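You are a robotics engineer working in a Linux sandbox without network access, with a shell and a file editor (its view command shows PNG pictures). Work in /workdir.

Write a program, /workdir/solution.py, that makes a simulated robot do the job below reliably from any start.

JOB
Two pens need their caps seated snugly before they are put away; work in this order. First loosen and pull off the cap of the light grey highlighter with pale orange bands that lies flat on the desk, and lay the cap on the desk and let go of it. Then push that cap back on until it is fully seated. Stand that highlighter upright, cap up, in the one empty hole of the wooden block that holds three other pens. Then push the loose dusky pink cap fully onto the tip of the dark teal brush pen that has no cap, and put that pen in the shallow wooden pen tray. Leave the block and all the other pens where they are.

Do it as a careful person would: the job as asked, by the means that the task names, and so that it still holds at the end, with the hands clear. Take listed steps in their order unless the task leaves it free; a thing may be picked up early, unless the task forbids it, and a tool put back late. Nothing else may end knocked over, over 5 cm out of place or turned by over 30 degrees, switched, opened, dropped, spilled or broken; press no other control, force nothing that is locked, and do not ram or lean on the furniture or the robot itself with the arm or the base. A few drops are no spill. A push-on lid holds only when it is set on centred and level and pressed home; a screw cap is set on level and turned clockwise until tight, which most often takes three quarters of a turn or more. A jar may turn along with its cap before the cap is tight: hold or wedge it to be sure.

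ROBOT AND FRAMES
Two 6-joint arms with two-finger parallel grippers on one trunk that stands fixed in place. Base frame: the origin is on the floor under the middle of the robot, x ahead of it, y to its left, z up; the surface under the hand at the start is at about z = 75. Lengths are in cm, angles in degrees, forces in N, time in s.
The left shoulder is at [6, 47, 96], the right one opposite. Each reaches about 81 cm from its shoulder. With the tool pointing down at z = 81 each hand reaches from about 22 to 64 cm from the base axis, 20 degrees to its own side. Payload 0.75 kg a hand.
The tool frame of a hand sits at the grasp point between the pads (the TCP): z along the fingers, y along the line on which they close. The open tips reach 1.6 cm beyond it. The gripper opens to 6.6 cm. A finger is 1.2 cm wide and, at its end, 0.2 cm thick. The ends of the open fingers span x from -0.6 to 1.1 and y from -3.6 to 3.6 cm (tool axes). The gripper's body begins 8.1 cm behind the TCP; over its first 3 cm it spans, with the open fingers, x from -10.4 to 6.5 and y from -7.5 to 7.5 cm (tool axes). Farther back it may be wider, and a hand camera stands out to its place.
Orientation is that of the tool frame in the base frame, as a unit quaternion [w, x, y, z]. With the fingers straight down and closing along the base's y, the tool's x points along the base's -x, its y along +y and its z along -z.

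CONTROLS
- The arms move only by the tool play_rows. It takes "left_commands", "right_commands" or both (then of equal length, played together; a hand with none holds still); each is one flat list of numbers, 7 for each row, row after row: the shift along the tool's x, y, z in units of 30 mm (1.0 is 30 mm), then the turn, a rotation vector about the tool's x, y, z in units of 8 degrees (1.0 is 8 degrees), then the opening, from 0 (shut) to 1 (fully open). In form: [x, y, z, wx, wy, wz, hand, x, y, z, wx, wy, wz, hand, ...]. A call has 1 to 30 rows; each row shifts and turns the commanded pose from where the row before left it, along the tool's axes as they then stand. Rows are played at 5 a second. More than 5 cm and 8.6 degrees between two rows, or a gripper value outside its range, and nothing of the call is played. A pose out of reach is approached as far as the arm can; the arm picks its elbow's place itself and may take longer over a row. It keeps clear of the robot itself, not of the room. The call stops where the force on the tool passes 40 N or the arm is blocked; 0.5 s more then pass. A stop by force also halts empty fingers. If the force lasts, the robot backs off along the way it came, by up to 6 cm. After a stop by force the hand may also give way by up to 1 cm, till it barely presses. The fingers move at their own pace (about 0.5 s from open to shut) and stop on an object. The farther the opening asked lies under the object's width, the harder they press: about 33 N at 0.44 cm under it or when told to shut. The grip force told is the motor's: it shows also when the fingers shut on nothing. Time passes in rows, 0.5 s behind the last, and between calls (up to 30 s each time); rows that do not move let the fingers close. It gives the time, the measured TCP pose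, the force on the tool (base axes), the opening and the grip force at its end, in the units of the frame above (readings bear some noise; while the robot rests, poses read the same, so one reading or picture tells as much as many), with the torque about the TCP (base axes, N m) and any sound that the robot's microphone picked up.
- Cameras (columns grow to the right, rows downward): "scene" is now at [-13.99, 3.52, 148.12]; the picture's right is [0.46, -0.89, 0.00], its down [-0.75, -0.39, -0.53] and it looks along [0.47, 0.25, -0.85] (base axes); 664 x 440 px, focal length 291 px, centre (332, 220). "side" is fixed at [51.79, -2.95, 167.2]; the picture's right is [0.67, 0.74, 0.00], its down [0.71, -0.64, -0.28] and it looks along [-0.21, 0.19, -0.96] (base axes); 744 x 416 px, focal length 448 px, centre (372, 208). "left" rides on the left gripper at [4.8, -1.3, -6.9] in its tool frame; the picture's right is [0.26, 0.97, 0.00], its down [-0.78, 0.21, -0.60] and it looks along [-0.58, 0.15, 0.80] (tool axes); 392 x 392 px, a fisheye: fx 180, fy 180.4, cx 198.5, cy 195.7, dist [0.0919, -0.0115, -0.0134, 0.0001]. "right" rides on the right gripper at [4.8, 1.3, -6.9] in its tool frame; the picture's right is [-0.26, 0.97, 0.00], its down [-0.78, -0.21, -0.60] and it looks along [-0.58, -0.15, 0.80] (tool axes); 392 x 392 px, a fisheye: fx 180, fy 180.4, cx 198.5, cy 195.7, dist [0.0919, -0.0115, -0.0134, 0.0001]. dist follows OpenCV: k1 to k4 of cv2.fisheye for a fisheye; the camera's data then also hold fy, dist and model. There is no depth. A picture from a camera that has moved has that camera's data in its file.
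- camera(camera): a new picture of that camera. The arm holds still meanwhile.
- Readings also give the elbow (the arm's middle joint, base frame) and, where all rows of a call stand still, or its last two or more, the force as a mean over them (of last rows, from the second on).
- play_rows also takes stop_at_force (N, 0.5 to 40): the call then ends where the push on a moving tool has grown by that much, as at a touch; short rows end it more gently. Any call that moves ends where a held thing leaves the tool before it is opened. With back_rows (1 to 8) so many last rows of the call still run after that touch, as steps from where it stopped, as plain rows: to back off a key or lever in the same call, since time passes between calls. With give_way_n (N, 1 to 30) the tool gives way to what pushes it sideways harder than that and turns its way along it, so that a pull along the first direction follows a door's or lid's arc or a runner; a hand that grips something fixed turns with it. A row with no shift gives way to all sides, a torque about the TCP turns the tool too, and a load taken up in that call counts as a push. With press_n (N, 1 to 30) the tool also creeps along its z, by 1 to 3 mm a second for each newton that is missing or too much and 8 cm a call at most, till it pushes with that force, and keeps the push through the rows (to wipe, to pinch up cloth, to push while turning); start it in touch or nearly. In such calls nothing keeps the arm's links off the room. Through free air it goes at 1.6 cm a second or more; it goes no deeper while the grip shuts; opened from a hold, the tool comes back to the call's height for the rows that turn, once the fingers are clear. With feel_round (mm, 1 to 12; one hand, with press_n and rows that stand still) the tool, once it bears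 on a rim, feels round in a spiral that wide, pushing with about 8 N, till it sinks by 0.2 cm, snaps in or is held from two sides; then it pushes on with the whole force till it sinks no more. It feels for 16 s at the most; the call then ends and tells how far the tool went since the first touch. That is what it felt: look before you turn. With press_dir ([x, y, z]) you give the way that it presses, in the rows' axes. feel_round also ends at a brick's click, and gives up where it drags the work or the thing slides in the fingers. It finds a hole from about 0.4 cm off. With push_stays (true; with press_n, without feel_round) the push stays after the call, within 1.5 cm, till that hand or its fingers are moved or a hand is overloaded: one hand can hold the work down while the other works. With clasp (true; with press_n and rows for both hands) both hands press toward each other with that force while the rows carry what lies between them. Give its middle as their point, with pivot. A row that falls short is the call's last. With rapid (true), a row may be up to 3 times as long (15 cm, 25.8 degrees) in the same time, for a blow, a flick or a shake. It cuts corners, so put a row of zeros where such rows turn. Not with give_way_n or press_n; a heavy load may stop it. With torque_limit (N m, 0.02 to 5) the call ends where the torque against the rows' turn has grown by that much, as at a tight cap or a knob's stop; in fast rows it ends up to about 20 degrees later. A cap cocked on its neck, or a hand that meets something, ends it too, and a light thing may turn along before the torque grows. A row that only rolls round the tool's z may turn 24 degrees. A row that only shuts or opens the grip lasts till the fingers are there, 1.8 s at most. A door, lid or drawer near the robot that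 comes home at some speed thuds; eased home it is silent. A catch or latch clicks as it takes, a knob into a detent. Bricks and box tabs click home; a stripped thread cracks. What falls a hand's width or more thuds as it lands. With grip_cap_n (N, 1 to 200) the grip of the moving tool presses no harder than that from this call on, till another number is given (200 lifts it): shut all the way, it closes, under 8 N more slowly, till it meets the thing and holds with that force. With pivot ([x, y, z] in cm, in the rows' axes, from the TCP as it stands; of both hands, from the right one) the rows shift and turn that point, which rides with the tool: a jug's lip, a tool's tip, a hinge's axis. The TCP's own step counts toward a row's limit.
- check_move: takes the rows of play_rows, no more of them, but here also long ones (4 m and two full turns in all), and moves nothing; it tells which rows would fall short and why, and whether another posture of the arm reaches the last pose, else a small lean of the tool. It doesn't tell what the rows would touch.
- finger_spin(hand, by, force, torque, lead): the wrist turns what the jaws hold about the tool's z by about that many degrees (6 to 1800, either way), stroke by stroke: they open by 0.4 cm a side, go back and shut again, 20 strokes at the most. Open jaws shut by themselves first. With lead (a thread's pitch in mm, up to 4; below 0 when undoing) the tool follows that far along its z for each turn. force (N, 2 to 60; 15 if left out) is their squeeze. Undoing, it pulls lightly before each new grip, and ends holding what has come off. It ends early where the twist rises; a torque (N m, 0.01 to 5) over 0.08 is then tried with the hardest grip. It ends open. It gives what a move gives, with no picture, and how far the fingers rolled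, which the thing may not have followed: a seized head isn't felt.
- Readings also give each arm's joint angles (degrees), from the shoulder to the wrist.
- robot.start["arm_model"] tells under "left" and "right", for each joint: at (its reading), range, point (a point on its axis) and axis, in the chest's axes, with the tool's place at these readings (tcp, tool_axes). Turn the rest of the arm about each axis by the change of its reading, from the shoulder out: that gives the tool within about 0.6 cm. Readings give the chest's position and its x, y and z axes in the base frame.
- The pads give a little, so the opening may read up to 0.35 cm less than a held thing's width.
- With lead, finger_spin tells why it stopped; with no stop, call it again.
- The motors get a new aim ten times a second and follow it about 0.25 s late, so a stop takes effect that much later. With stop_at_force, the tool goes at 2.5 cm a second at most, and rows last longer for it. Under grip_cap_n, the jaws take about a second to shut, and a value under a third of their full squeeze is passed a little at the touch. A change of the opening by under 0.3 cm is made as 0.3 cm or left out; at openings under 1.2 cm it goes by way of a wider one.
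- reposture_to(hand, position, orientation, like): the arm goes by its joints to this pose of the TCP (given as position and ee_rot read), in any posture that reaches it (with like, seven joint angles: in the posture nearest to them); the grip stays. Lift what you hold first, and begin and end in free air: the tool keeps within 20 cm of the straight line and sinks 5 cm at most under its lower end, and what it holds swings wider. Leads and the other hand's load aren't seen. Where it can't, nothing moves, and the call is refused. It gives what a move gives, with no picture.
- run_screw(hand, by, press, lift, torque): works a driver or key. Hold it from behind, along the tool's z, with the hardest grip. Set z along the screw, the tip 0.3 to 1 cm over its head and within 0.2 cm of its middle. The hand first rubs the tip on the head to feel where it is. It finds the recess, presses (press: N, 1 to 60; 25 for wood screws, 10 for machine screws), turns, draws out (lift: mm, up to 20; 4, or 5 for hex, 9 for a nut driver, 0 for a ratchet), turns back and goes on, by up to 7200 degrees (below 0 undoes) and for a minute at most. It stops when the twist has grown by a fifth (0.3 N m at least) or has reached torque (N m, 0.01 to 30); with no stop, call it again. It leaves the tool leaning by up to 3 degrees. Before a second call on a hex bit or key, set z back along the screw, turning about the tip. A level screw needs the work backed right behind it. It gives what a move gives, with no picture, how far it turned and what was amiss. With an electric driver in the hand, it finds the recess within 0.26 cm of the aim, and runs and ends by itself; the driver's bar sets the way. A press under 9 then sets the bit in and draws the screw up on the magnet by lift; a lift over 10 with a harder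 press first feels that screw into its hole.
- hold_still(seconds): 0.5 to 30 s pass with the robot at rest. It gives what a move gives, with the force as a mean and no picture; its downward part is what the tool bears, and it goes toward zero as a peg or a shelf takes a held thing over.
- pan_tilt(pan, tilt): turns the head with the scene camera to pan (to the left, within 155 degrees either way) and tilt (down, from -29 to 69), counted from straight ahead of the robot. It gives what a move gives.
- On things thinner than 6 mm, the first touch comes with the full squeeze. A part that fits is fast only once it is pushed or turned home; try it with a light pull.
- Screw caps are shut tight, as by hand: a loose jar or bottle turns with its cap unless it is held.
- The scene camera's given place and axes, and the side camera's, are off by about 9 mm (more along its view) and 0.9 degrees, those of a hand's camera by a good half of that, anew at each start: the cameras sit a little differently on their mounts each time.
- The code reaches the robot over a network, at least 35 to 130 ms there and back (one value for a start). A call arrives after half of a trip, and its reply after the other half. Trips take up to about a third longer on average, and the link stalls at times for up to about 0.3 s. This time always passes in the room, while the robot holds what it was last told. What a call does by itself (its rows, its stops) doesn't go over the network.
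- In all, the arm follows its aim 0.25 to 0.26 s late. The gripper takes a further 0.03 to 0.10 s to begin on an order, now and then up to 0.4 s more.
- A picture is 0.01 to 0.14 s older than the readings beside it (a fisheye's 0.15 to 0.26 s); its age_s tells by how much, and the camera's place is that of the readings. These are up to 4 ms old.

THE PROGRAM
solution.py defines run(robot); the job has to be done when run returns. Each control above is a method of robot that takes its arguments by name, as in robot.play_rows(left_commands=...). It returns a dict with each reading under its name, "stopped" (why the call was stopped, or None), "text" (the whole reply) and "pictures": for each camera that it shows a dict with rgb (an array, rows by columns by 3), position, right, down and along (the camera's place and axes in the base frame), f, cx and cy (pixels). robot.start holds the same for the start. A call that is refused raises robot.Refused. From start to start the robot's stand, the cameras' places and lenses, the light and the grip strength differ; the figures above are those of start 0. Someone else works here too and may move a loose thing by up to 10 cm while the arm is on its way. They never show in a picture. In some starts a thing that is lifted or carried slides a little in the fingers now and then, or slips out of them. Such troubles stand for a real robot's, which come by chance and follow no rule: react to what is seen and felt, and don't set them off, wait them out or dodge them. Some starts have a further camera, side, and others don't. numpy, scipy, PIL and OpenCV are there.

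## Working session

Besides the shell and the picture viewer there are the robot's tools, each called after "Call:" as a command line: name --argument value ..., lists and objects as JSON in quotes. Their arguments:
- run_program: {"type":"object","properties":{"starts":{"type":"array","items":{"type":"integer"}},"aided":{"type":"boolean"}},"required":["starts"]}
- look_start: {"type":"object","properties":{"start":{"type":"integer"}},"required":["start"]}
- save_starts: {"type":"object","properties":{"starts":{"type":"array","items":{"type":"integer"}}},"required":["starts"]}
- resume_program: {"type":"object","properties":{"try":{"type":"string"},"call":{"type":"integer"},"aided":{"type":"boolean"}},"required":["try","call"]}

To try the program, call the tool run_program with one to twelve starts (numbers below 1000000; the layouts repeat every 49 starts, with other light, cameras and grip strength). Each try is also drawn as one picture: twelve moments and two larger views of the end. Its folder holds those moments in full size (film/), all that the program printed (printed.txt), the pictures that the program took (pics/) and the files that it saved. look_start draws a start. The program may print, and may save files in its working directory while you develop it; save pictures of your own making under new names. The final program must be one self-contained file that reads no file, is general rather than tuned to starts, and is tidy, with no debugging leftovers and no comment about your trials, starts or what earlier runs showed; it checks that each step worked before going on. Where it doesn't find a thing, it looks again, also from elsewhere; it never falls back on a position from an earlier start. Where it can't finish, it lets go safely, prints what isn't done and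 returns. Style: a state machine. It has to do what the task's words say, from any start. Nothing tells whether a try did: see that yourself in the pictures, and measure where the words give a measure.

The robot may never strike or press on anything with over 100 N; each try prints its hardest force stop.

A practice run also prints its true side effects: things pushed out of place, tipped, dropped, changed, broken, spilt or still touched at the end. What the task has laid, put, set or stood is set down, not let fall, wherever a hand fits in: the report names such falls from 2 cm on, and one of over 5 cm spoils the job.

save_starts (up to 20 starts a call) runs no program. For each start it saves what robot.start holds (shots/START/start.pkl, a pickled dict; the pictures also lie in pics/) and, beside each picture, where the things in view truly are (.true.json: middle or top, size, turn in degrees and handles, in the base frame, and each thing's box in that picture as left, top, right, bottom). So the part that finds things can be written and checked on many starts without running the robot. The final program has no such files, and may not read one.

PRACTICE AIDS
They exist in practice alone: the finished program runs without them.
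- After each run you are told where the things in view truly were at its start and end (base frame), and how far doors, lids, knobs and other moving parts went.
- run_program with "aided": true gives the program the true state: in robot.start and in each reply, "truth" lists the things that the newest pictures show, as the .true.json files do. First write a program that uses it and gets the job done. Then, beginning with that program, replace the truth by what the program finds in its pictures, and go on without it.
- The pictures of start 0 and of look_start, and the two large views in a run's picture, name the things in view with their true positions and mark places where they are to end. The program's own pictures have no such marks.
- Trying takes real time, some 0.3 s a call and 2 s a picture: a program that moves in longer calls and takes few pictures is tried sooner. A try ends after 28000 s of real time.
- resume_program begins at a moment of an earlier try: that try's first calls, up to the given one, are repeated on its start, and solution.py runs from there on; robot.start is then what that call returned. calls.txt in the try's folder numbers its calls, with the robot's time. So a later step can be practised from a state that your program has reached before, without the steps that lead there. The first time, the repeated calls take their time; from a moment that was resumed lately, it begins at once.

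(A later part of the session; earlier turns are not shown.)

View /workdir/m.png

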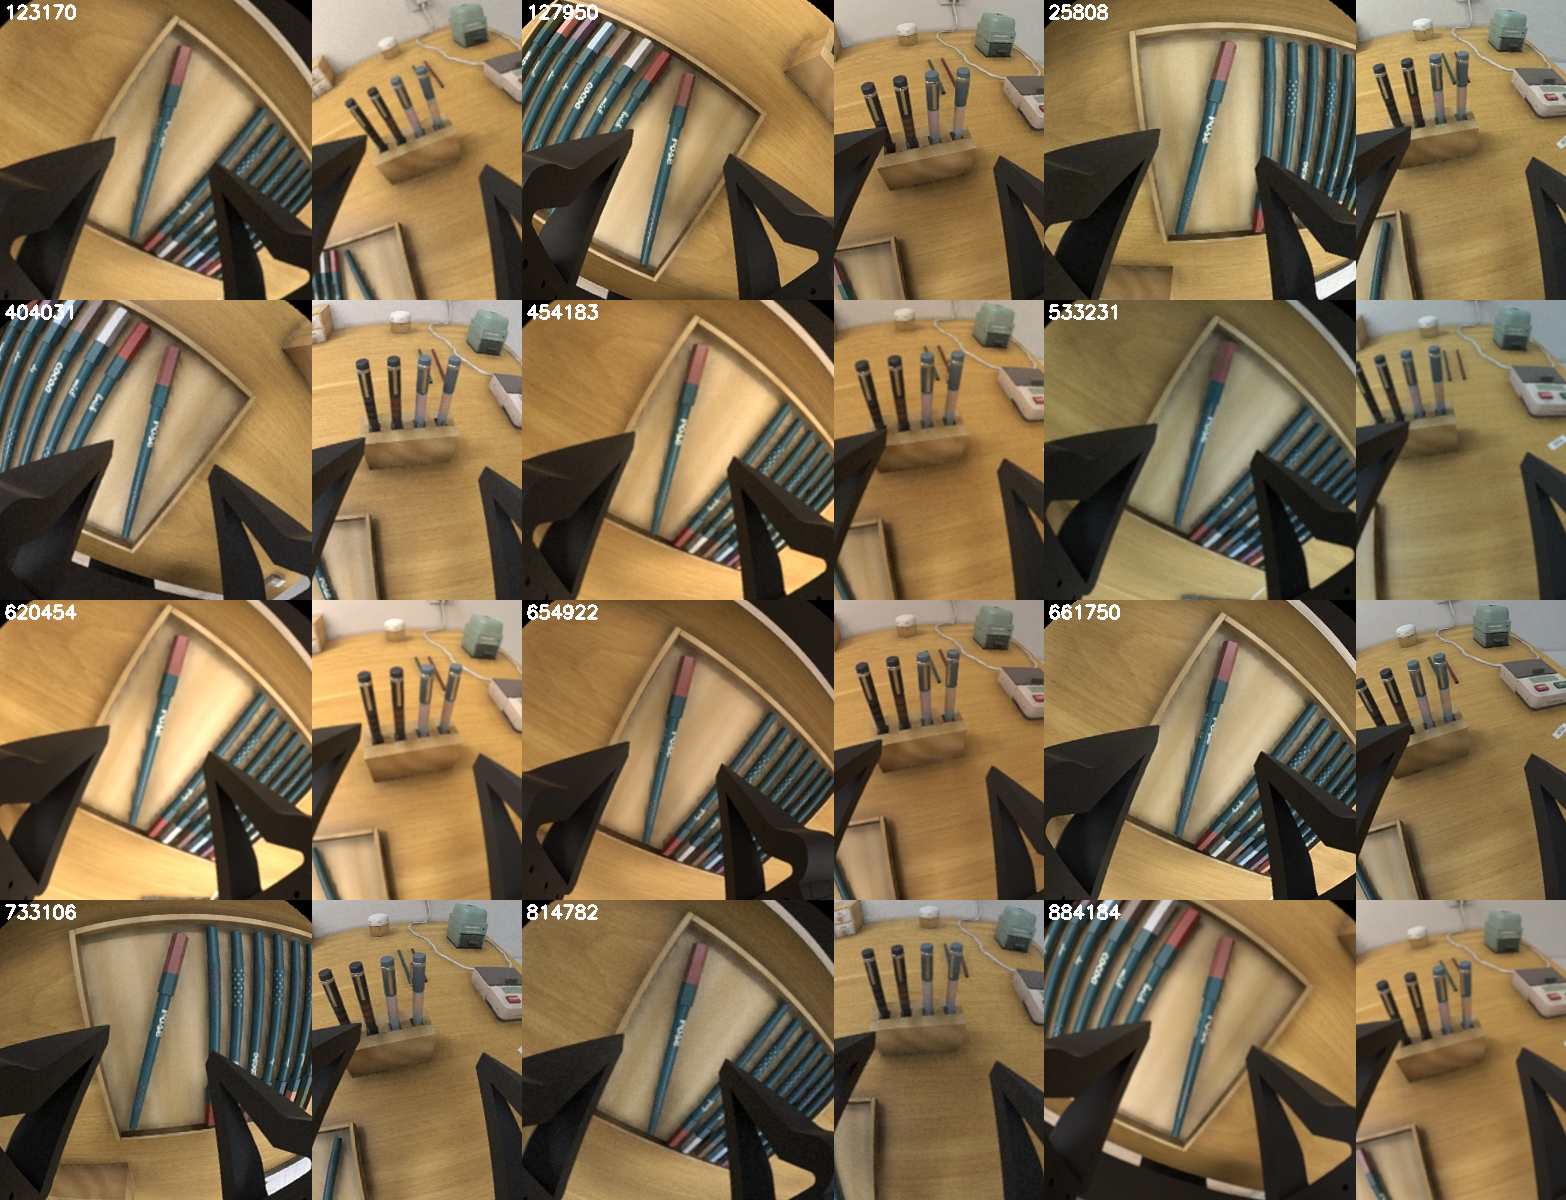

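View /workdir/m1.png

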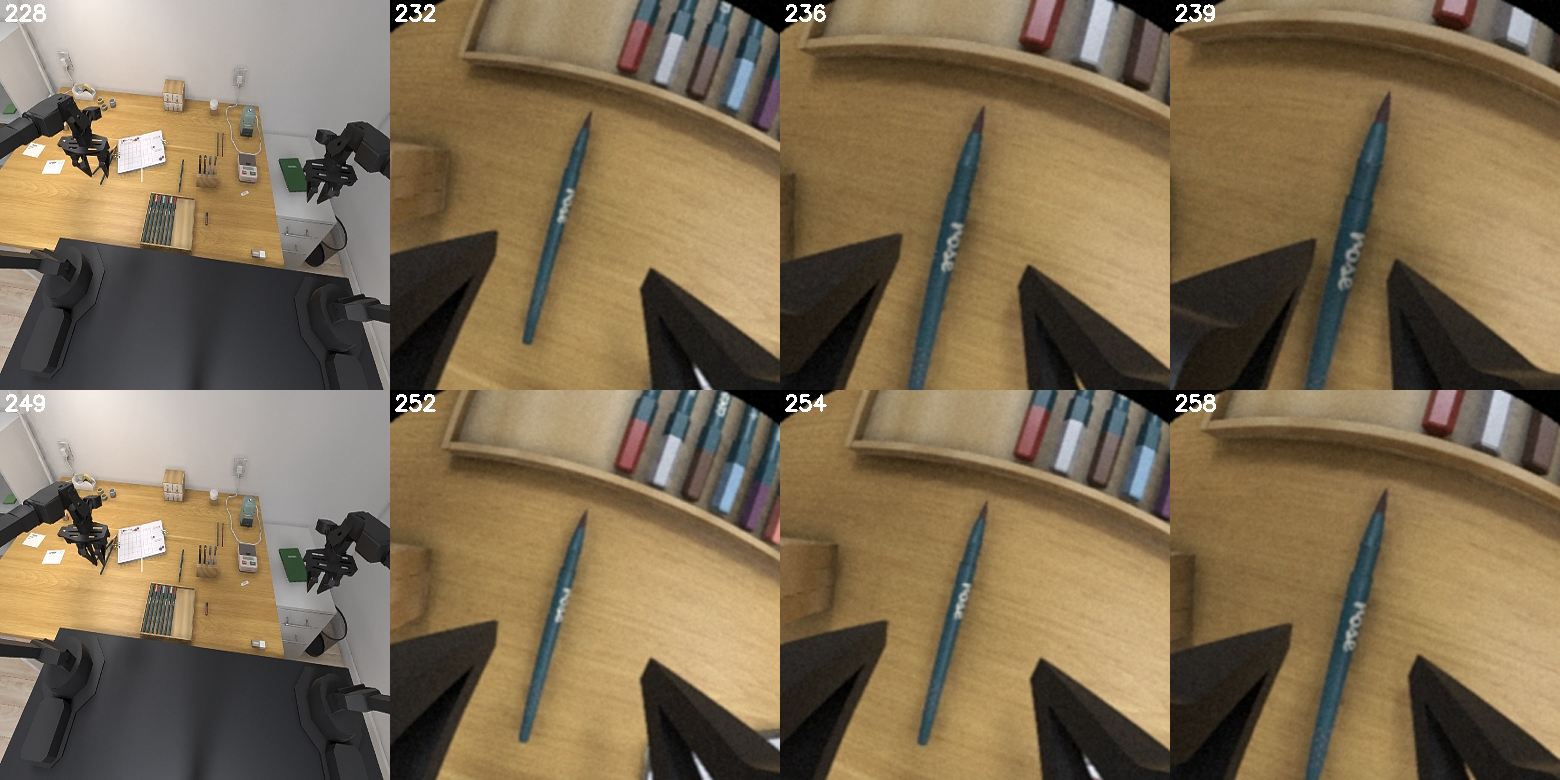

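View /workdir/m2.png

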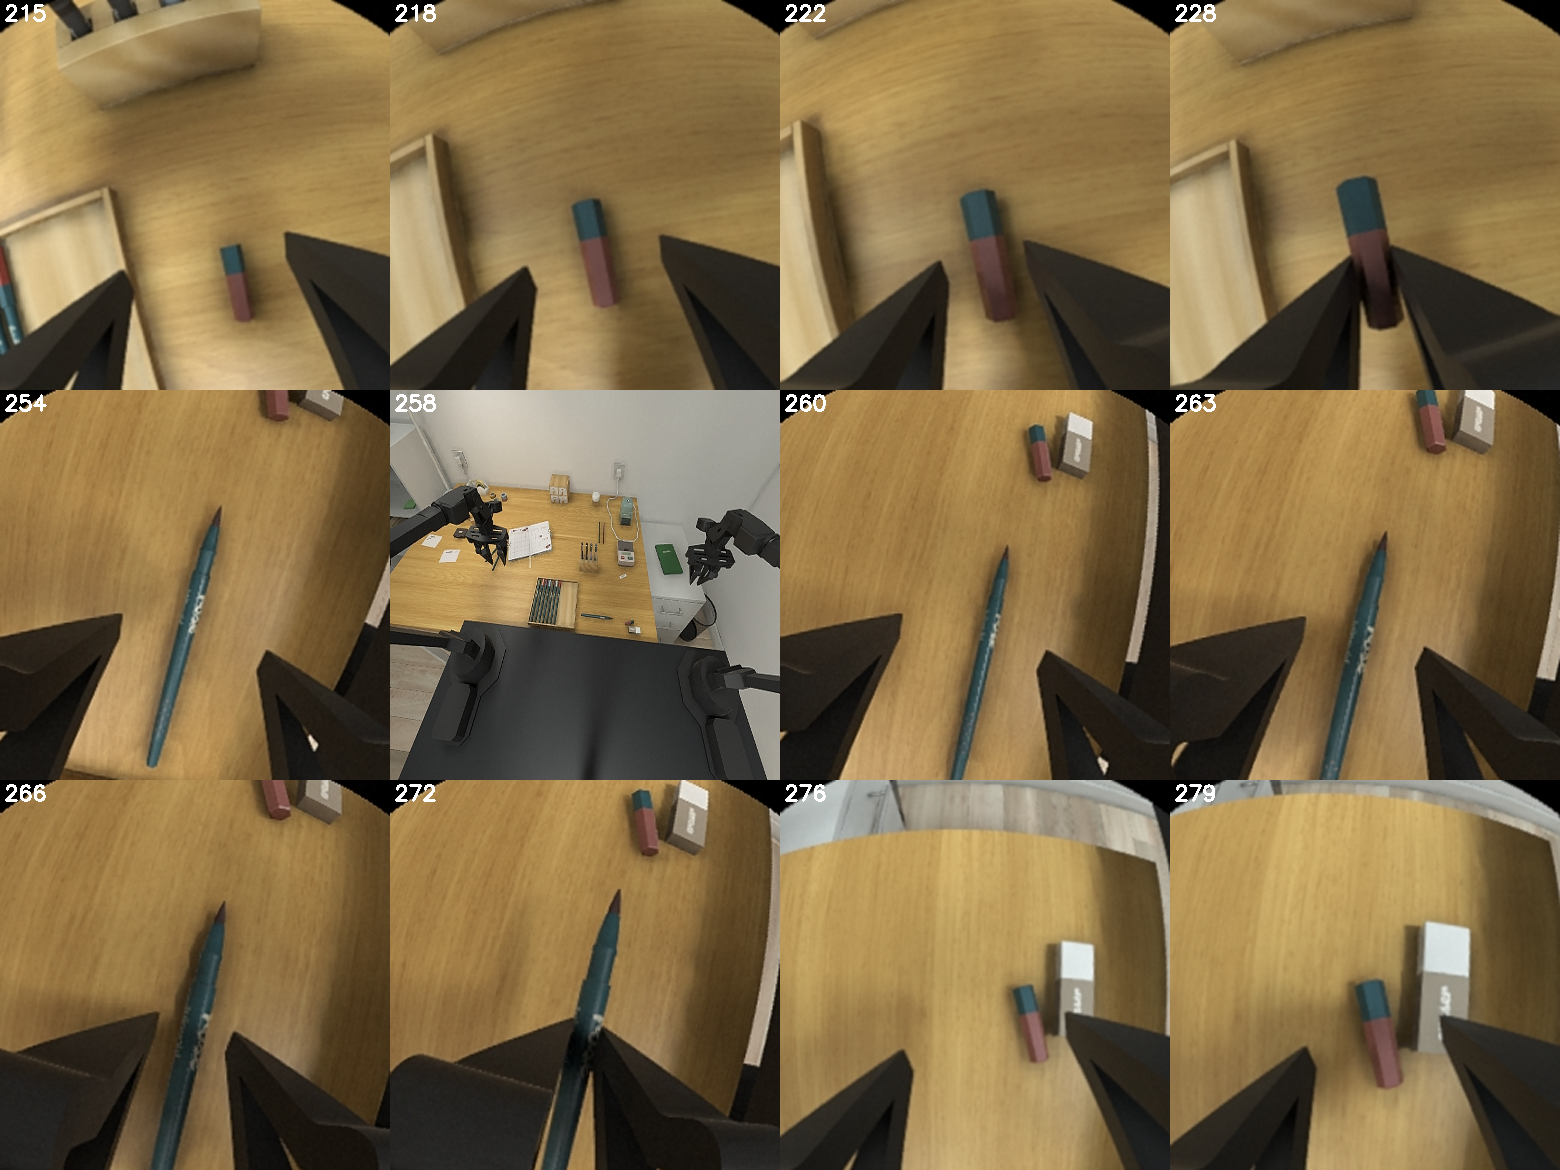

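```bash
cd /workdir; rm -f m.png m1.png m2.png; cmp solution.py dev/final_v5.py && echo "unchanged since the last two batches"; python -m py_compile solution.py && echo compiles; grep -nE "open\(|pickle|imwrite|imread|truth|DEV_|sleep|import os|import sys" solution.py; echo "--- prints"; grep -n "print(" solution.py; echo "--- imports"; grep -nE "^(import|from) " solution.py; echo "--- mentions of trials"; grep -niE "trial|earlier run|start [0-9]|debug|todo:" solution.py; wc -l solution.py
```

```text
unchanged since the last two batches
compiles
--- prints
1836:                print(f"{state}: {trouble}")
2022:        print("Not done:", "; ".join(self.STEPS[step] for step in self.todo) or "take the hands away")
--- imports
6:from collections import Counter, namedtuple
7:from contextlib import suppress
8:from itertools import product
10:import cv2
11:import numpy as np
12:from scipy import ndimage
13:from scipy.spatial.transform import Rotation
--- mentions of trials
1974:            if "stand" not in self.todo:
1985:        if not self.todo:
2026 solution.py
```

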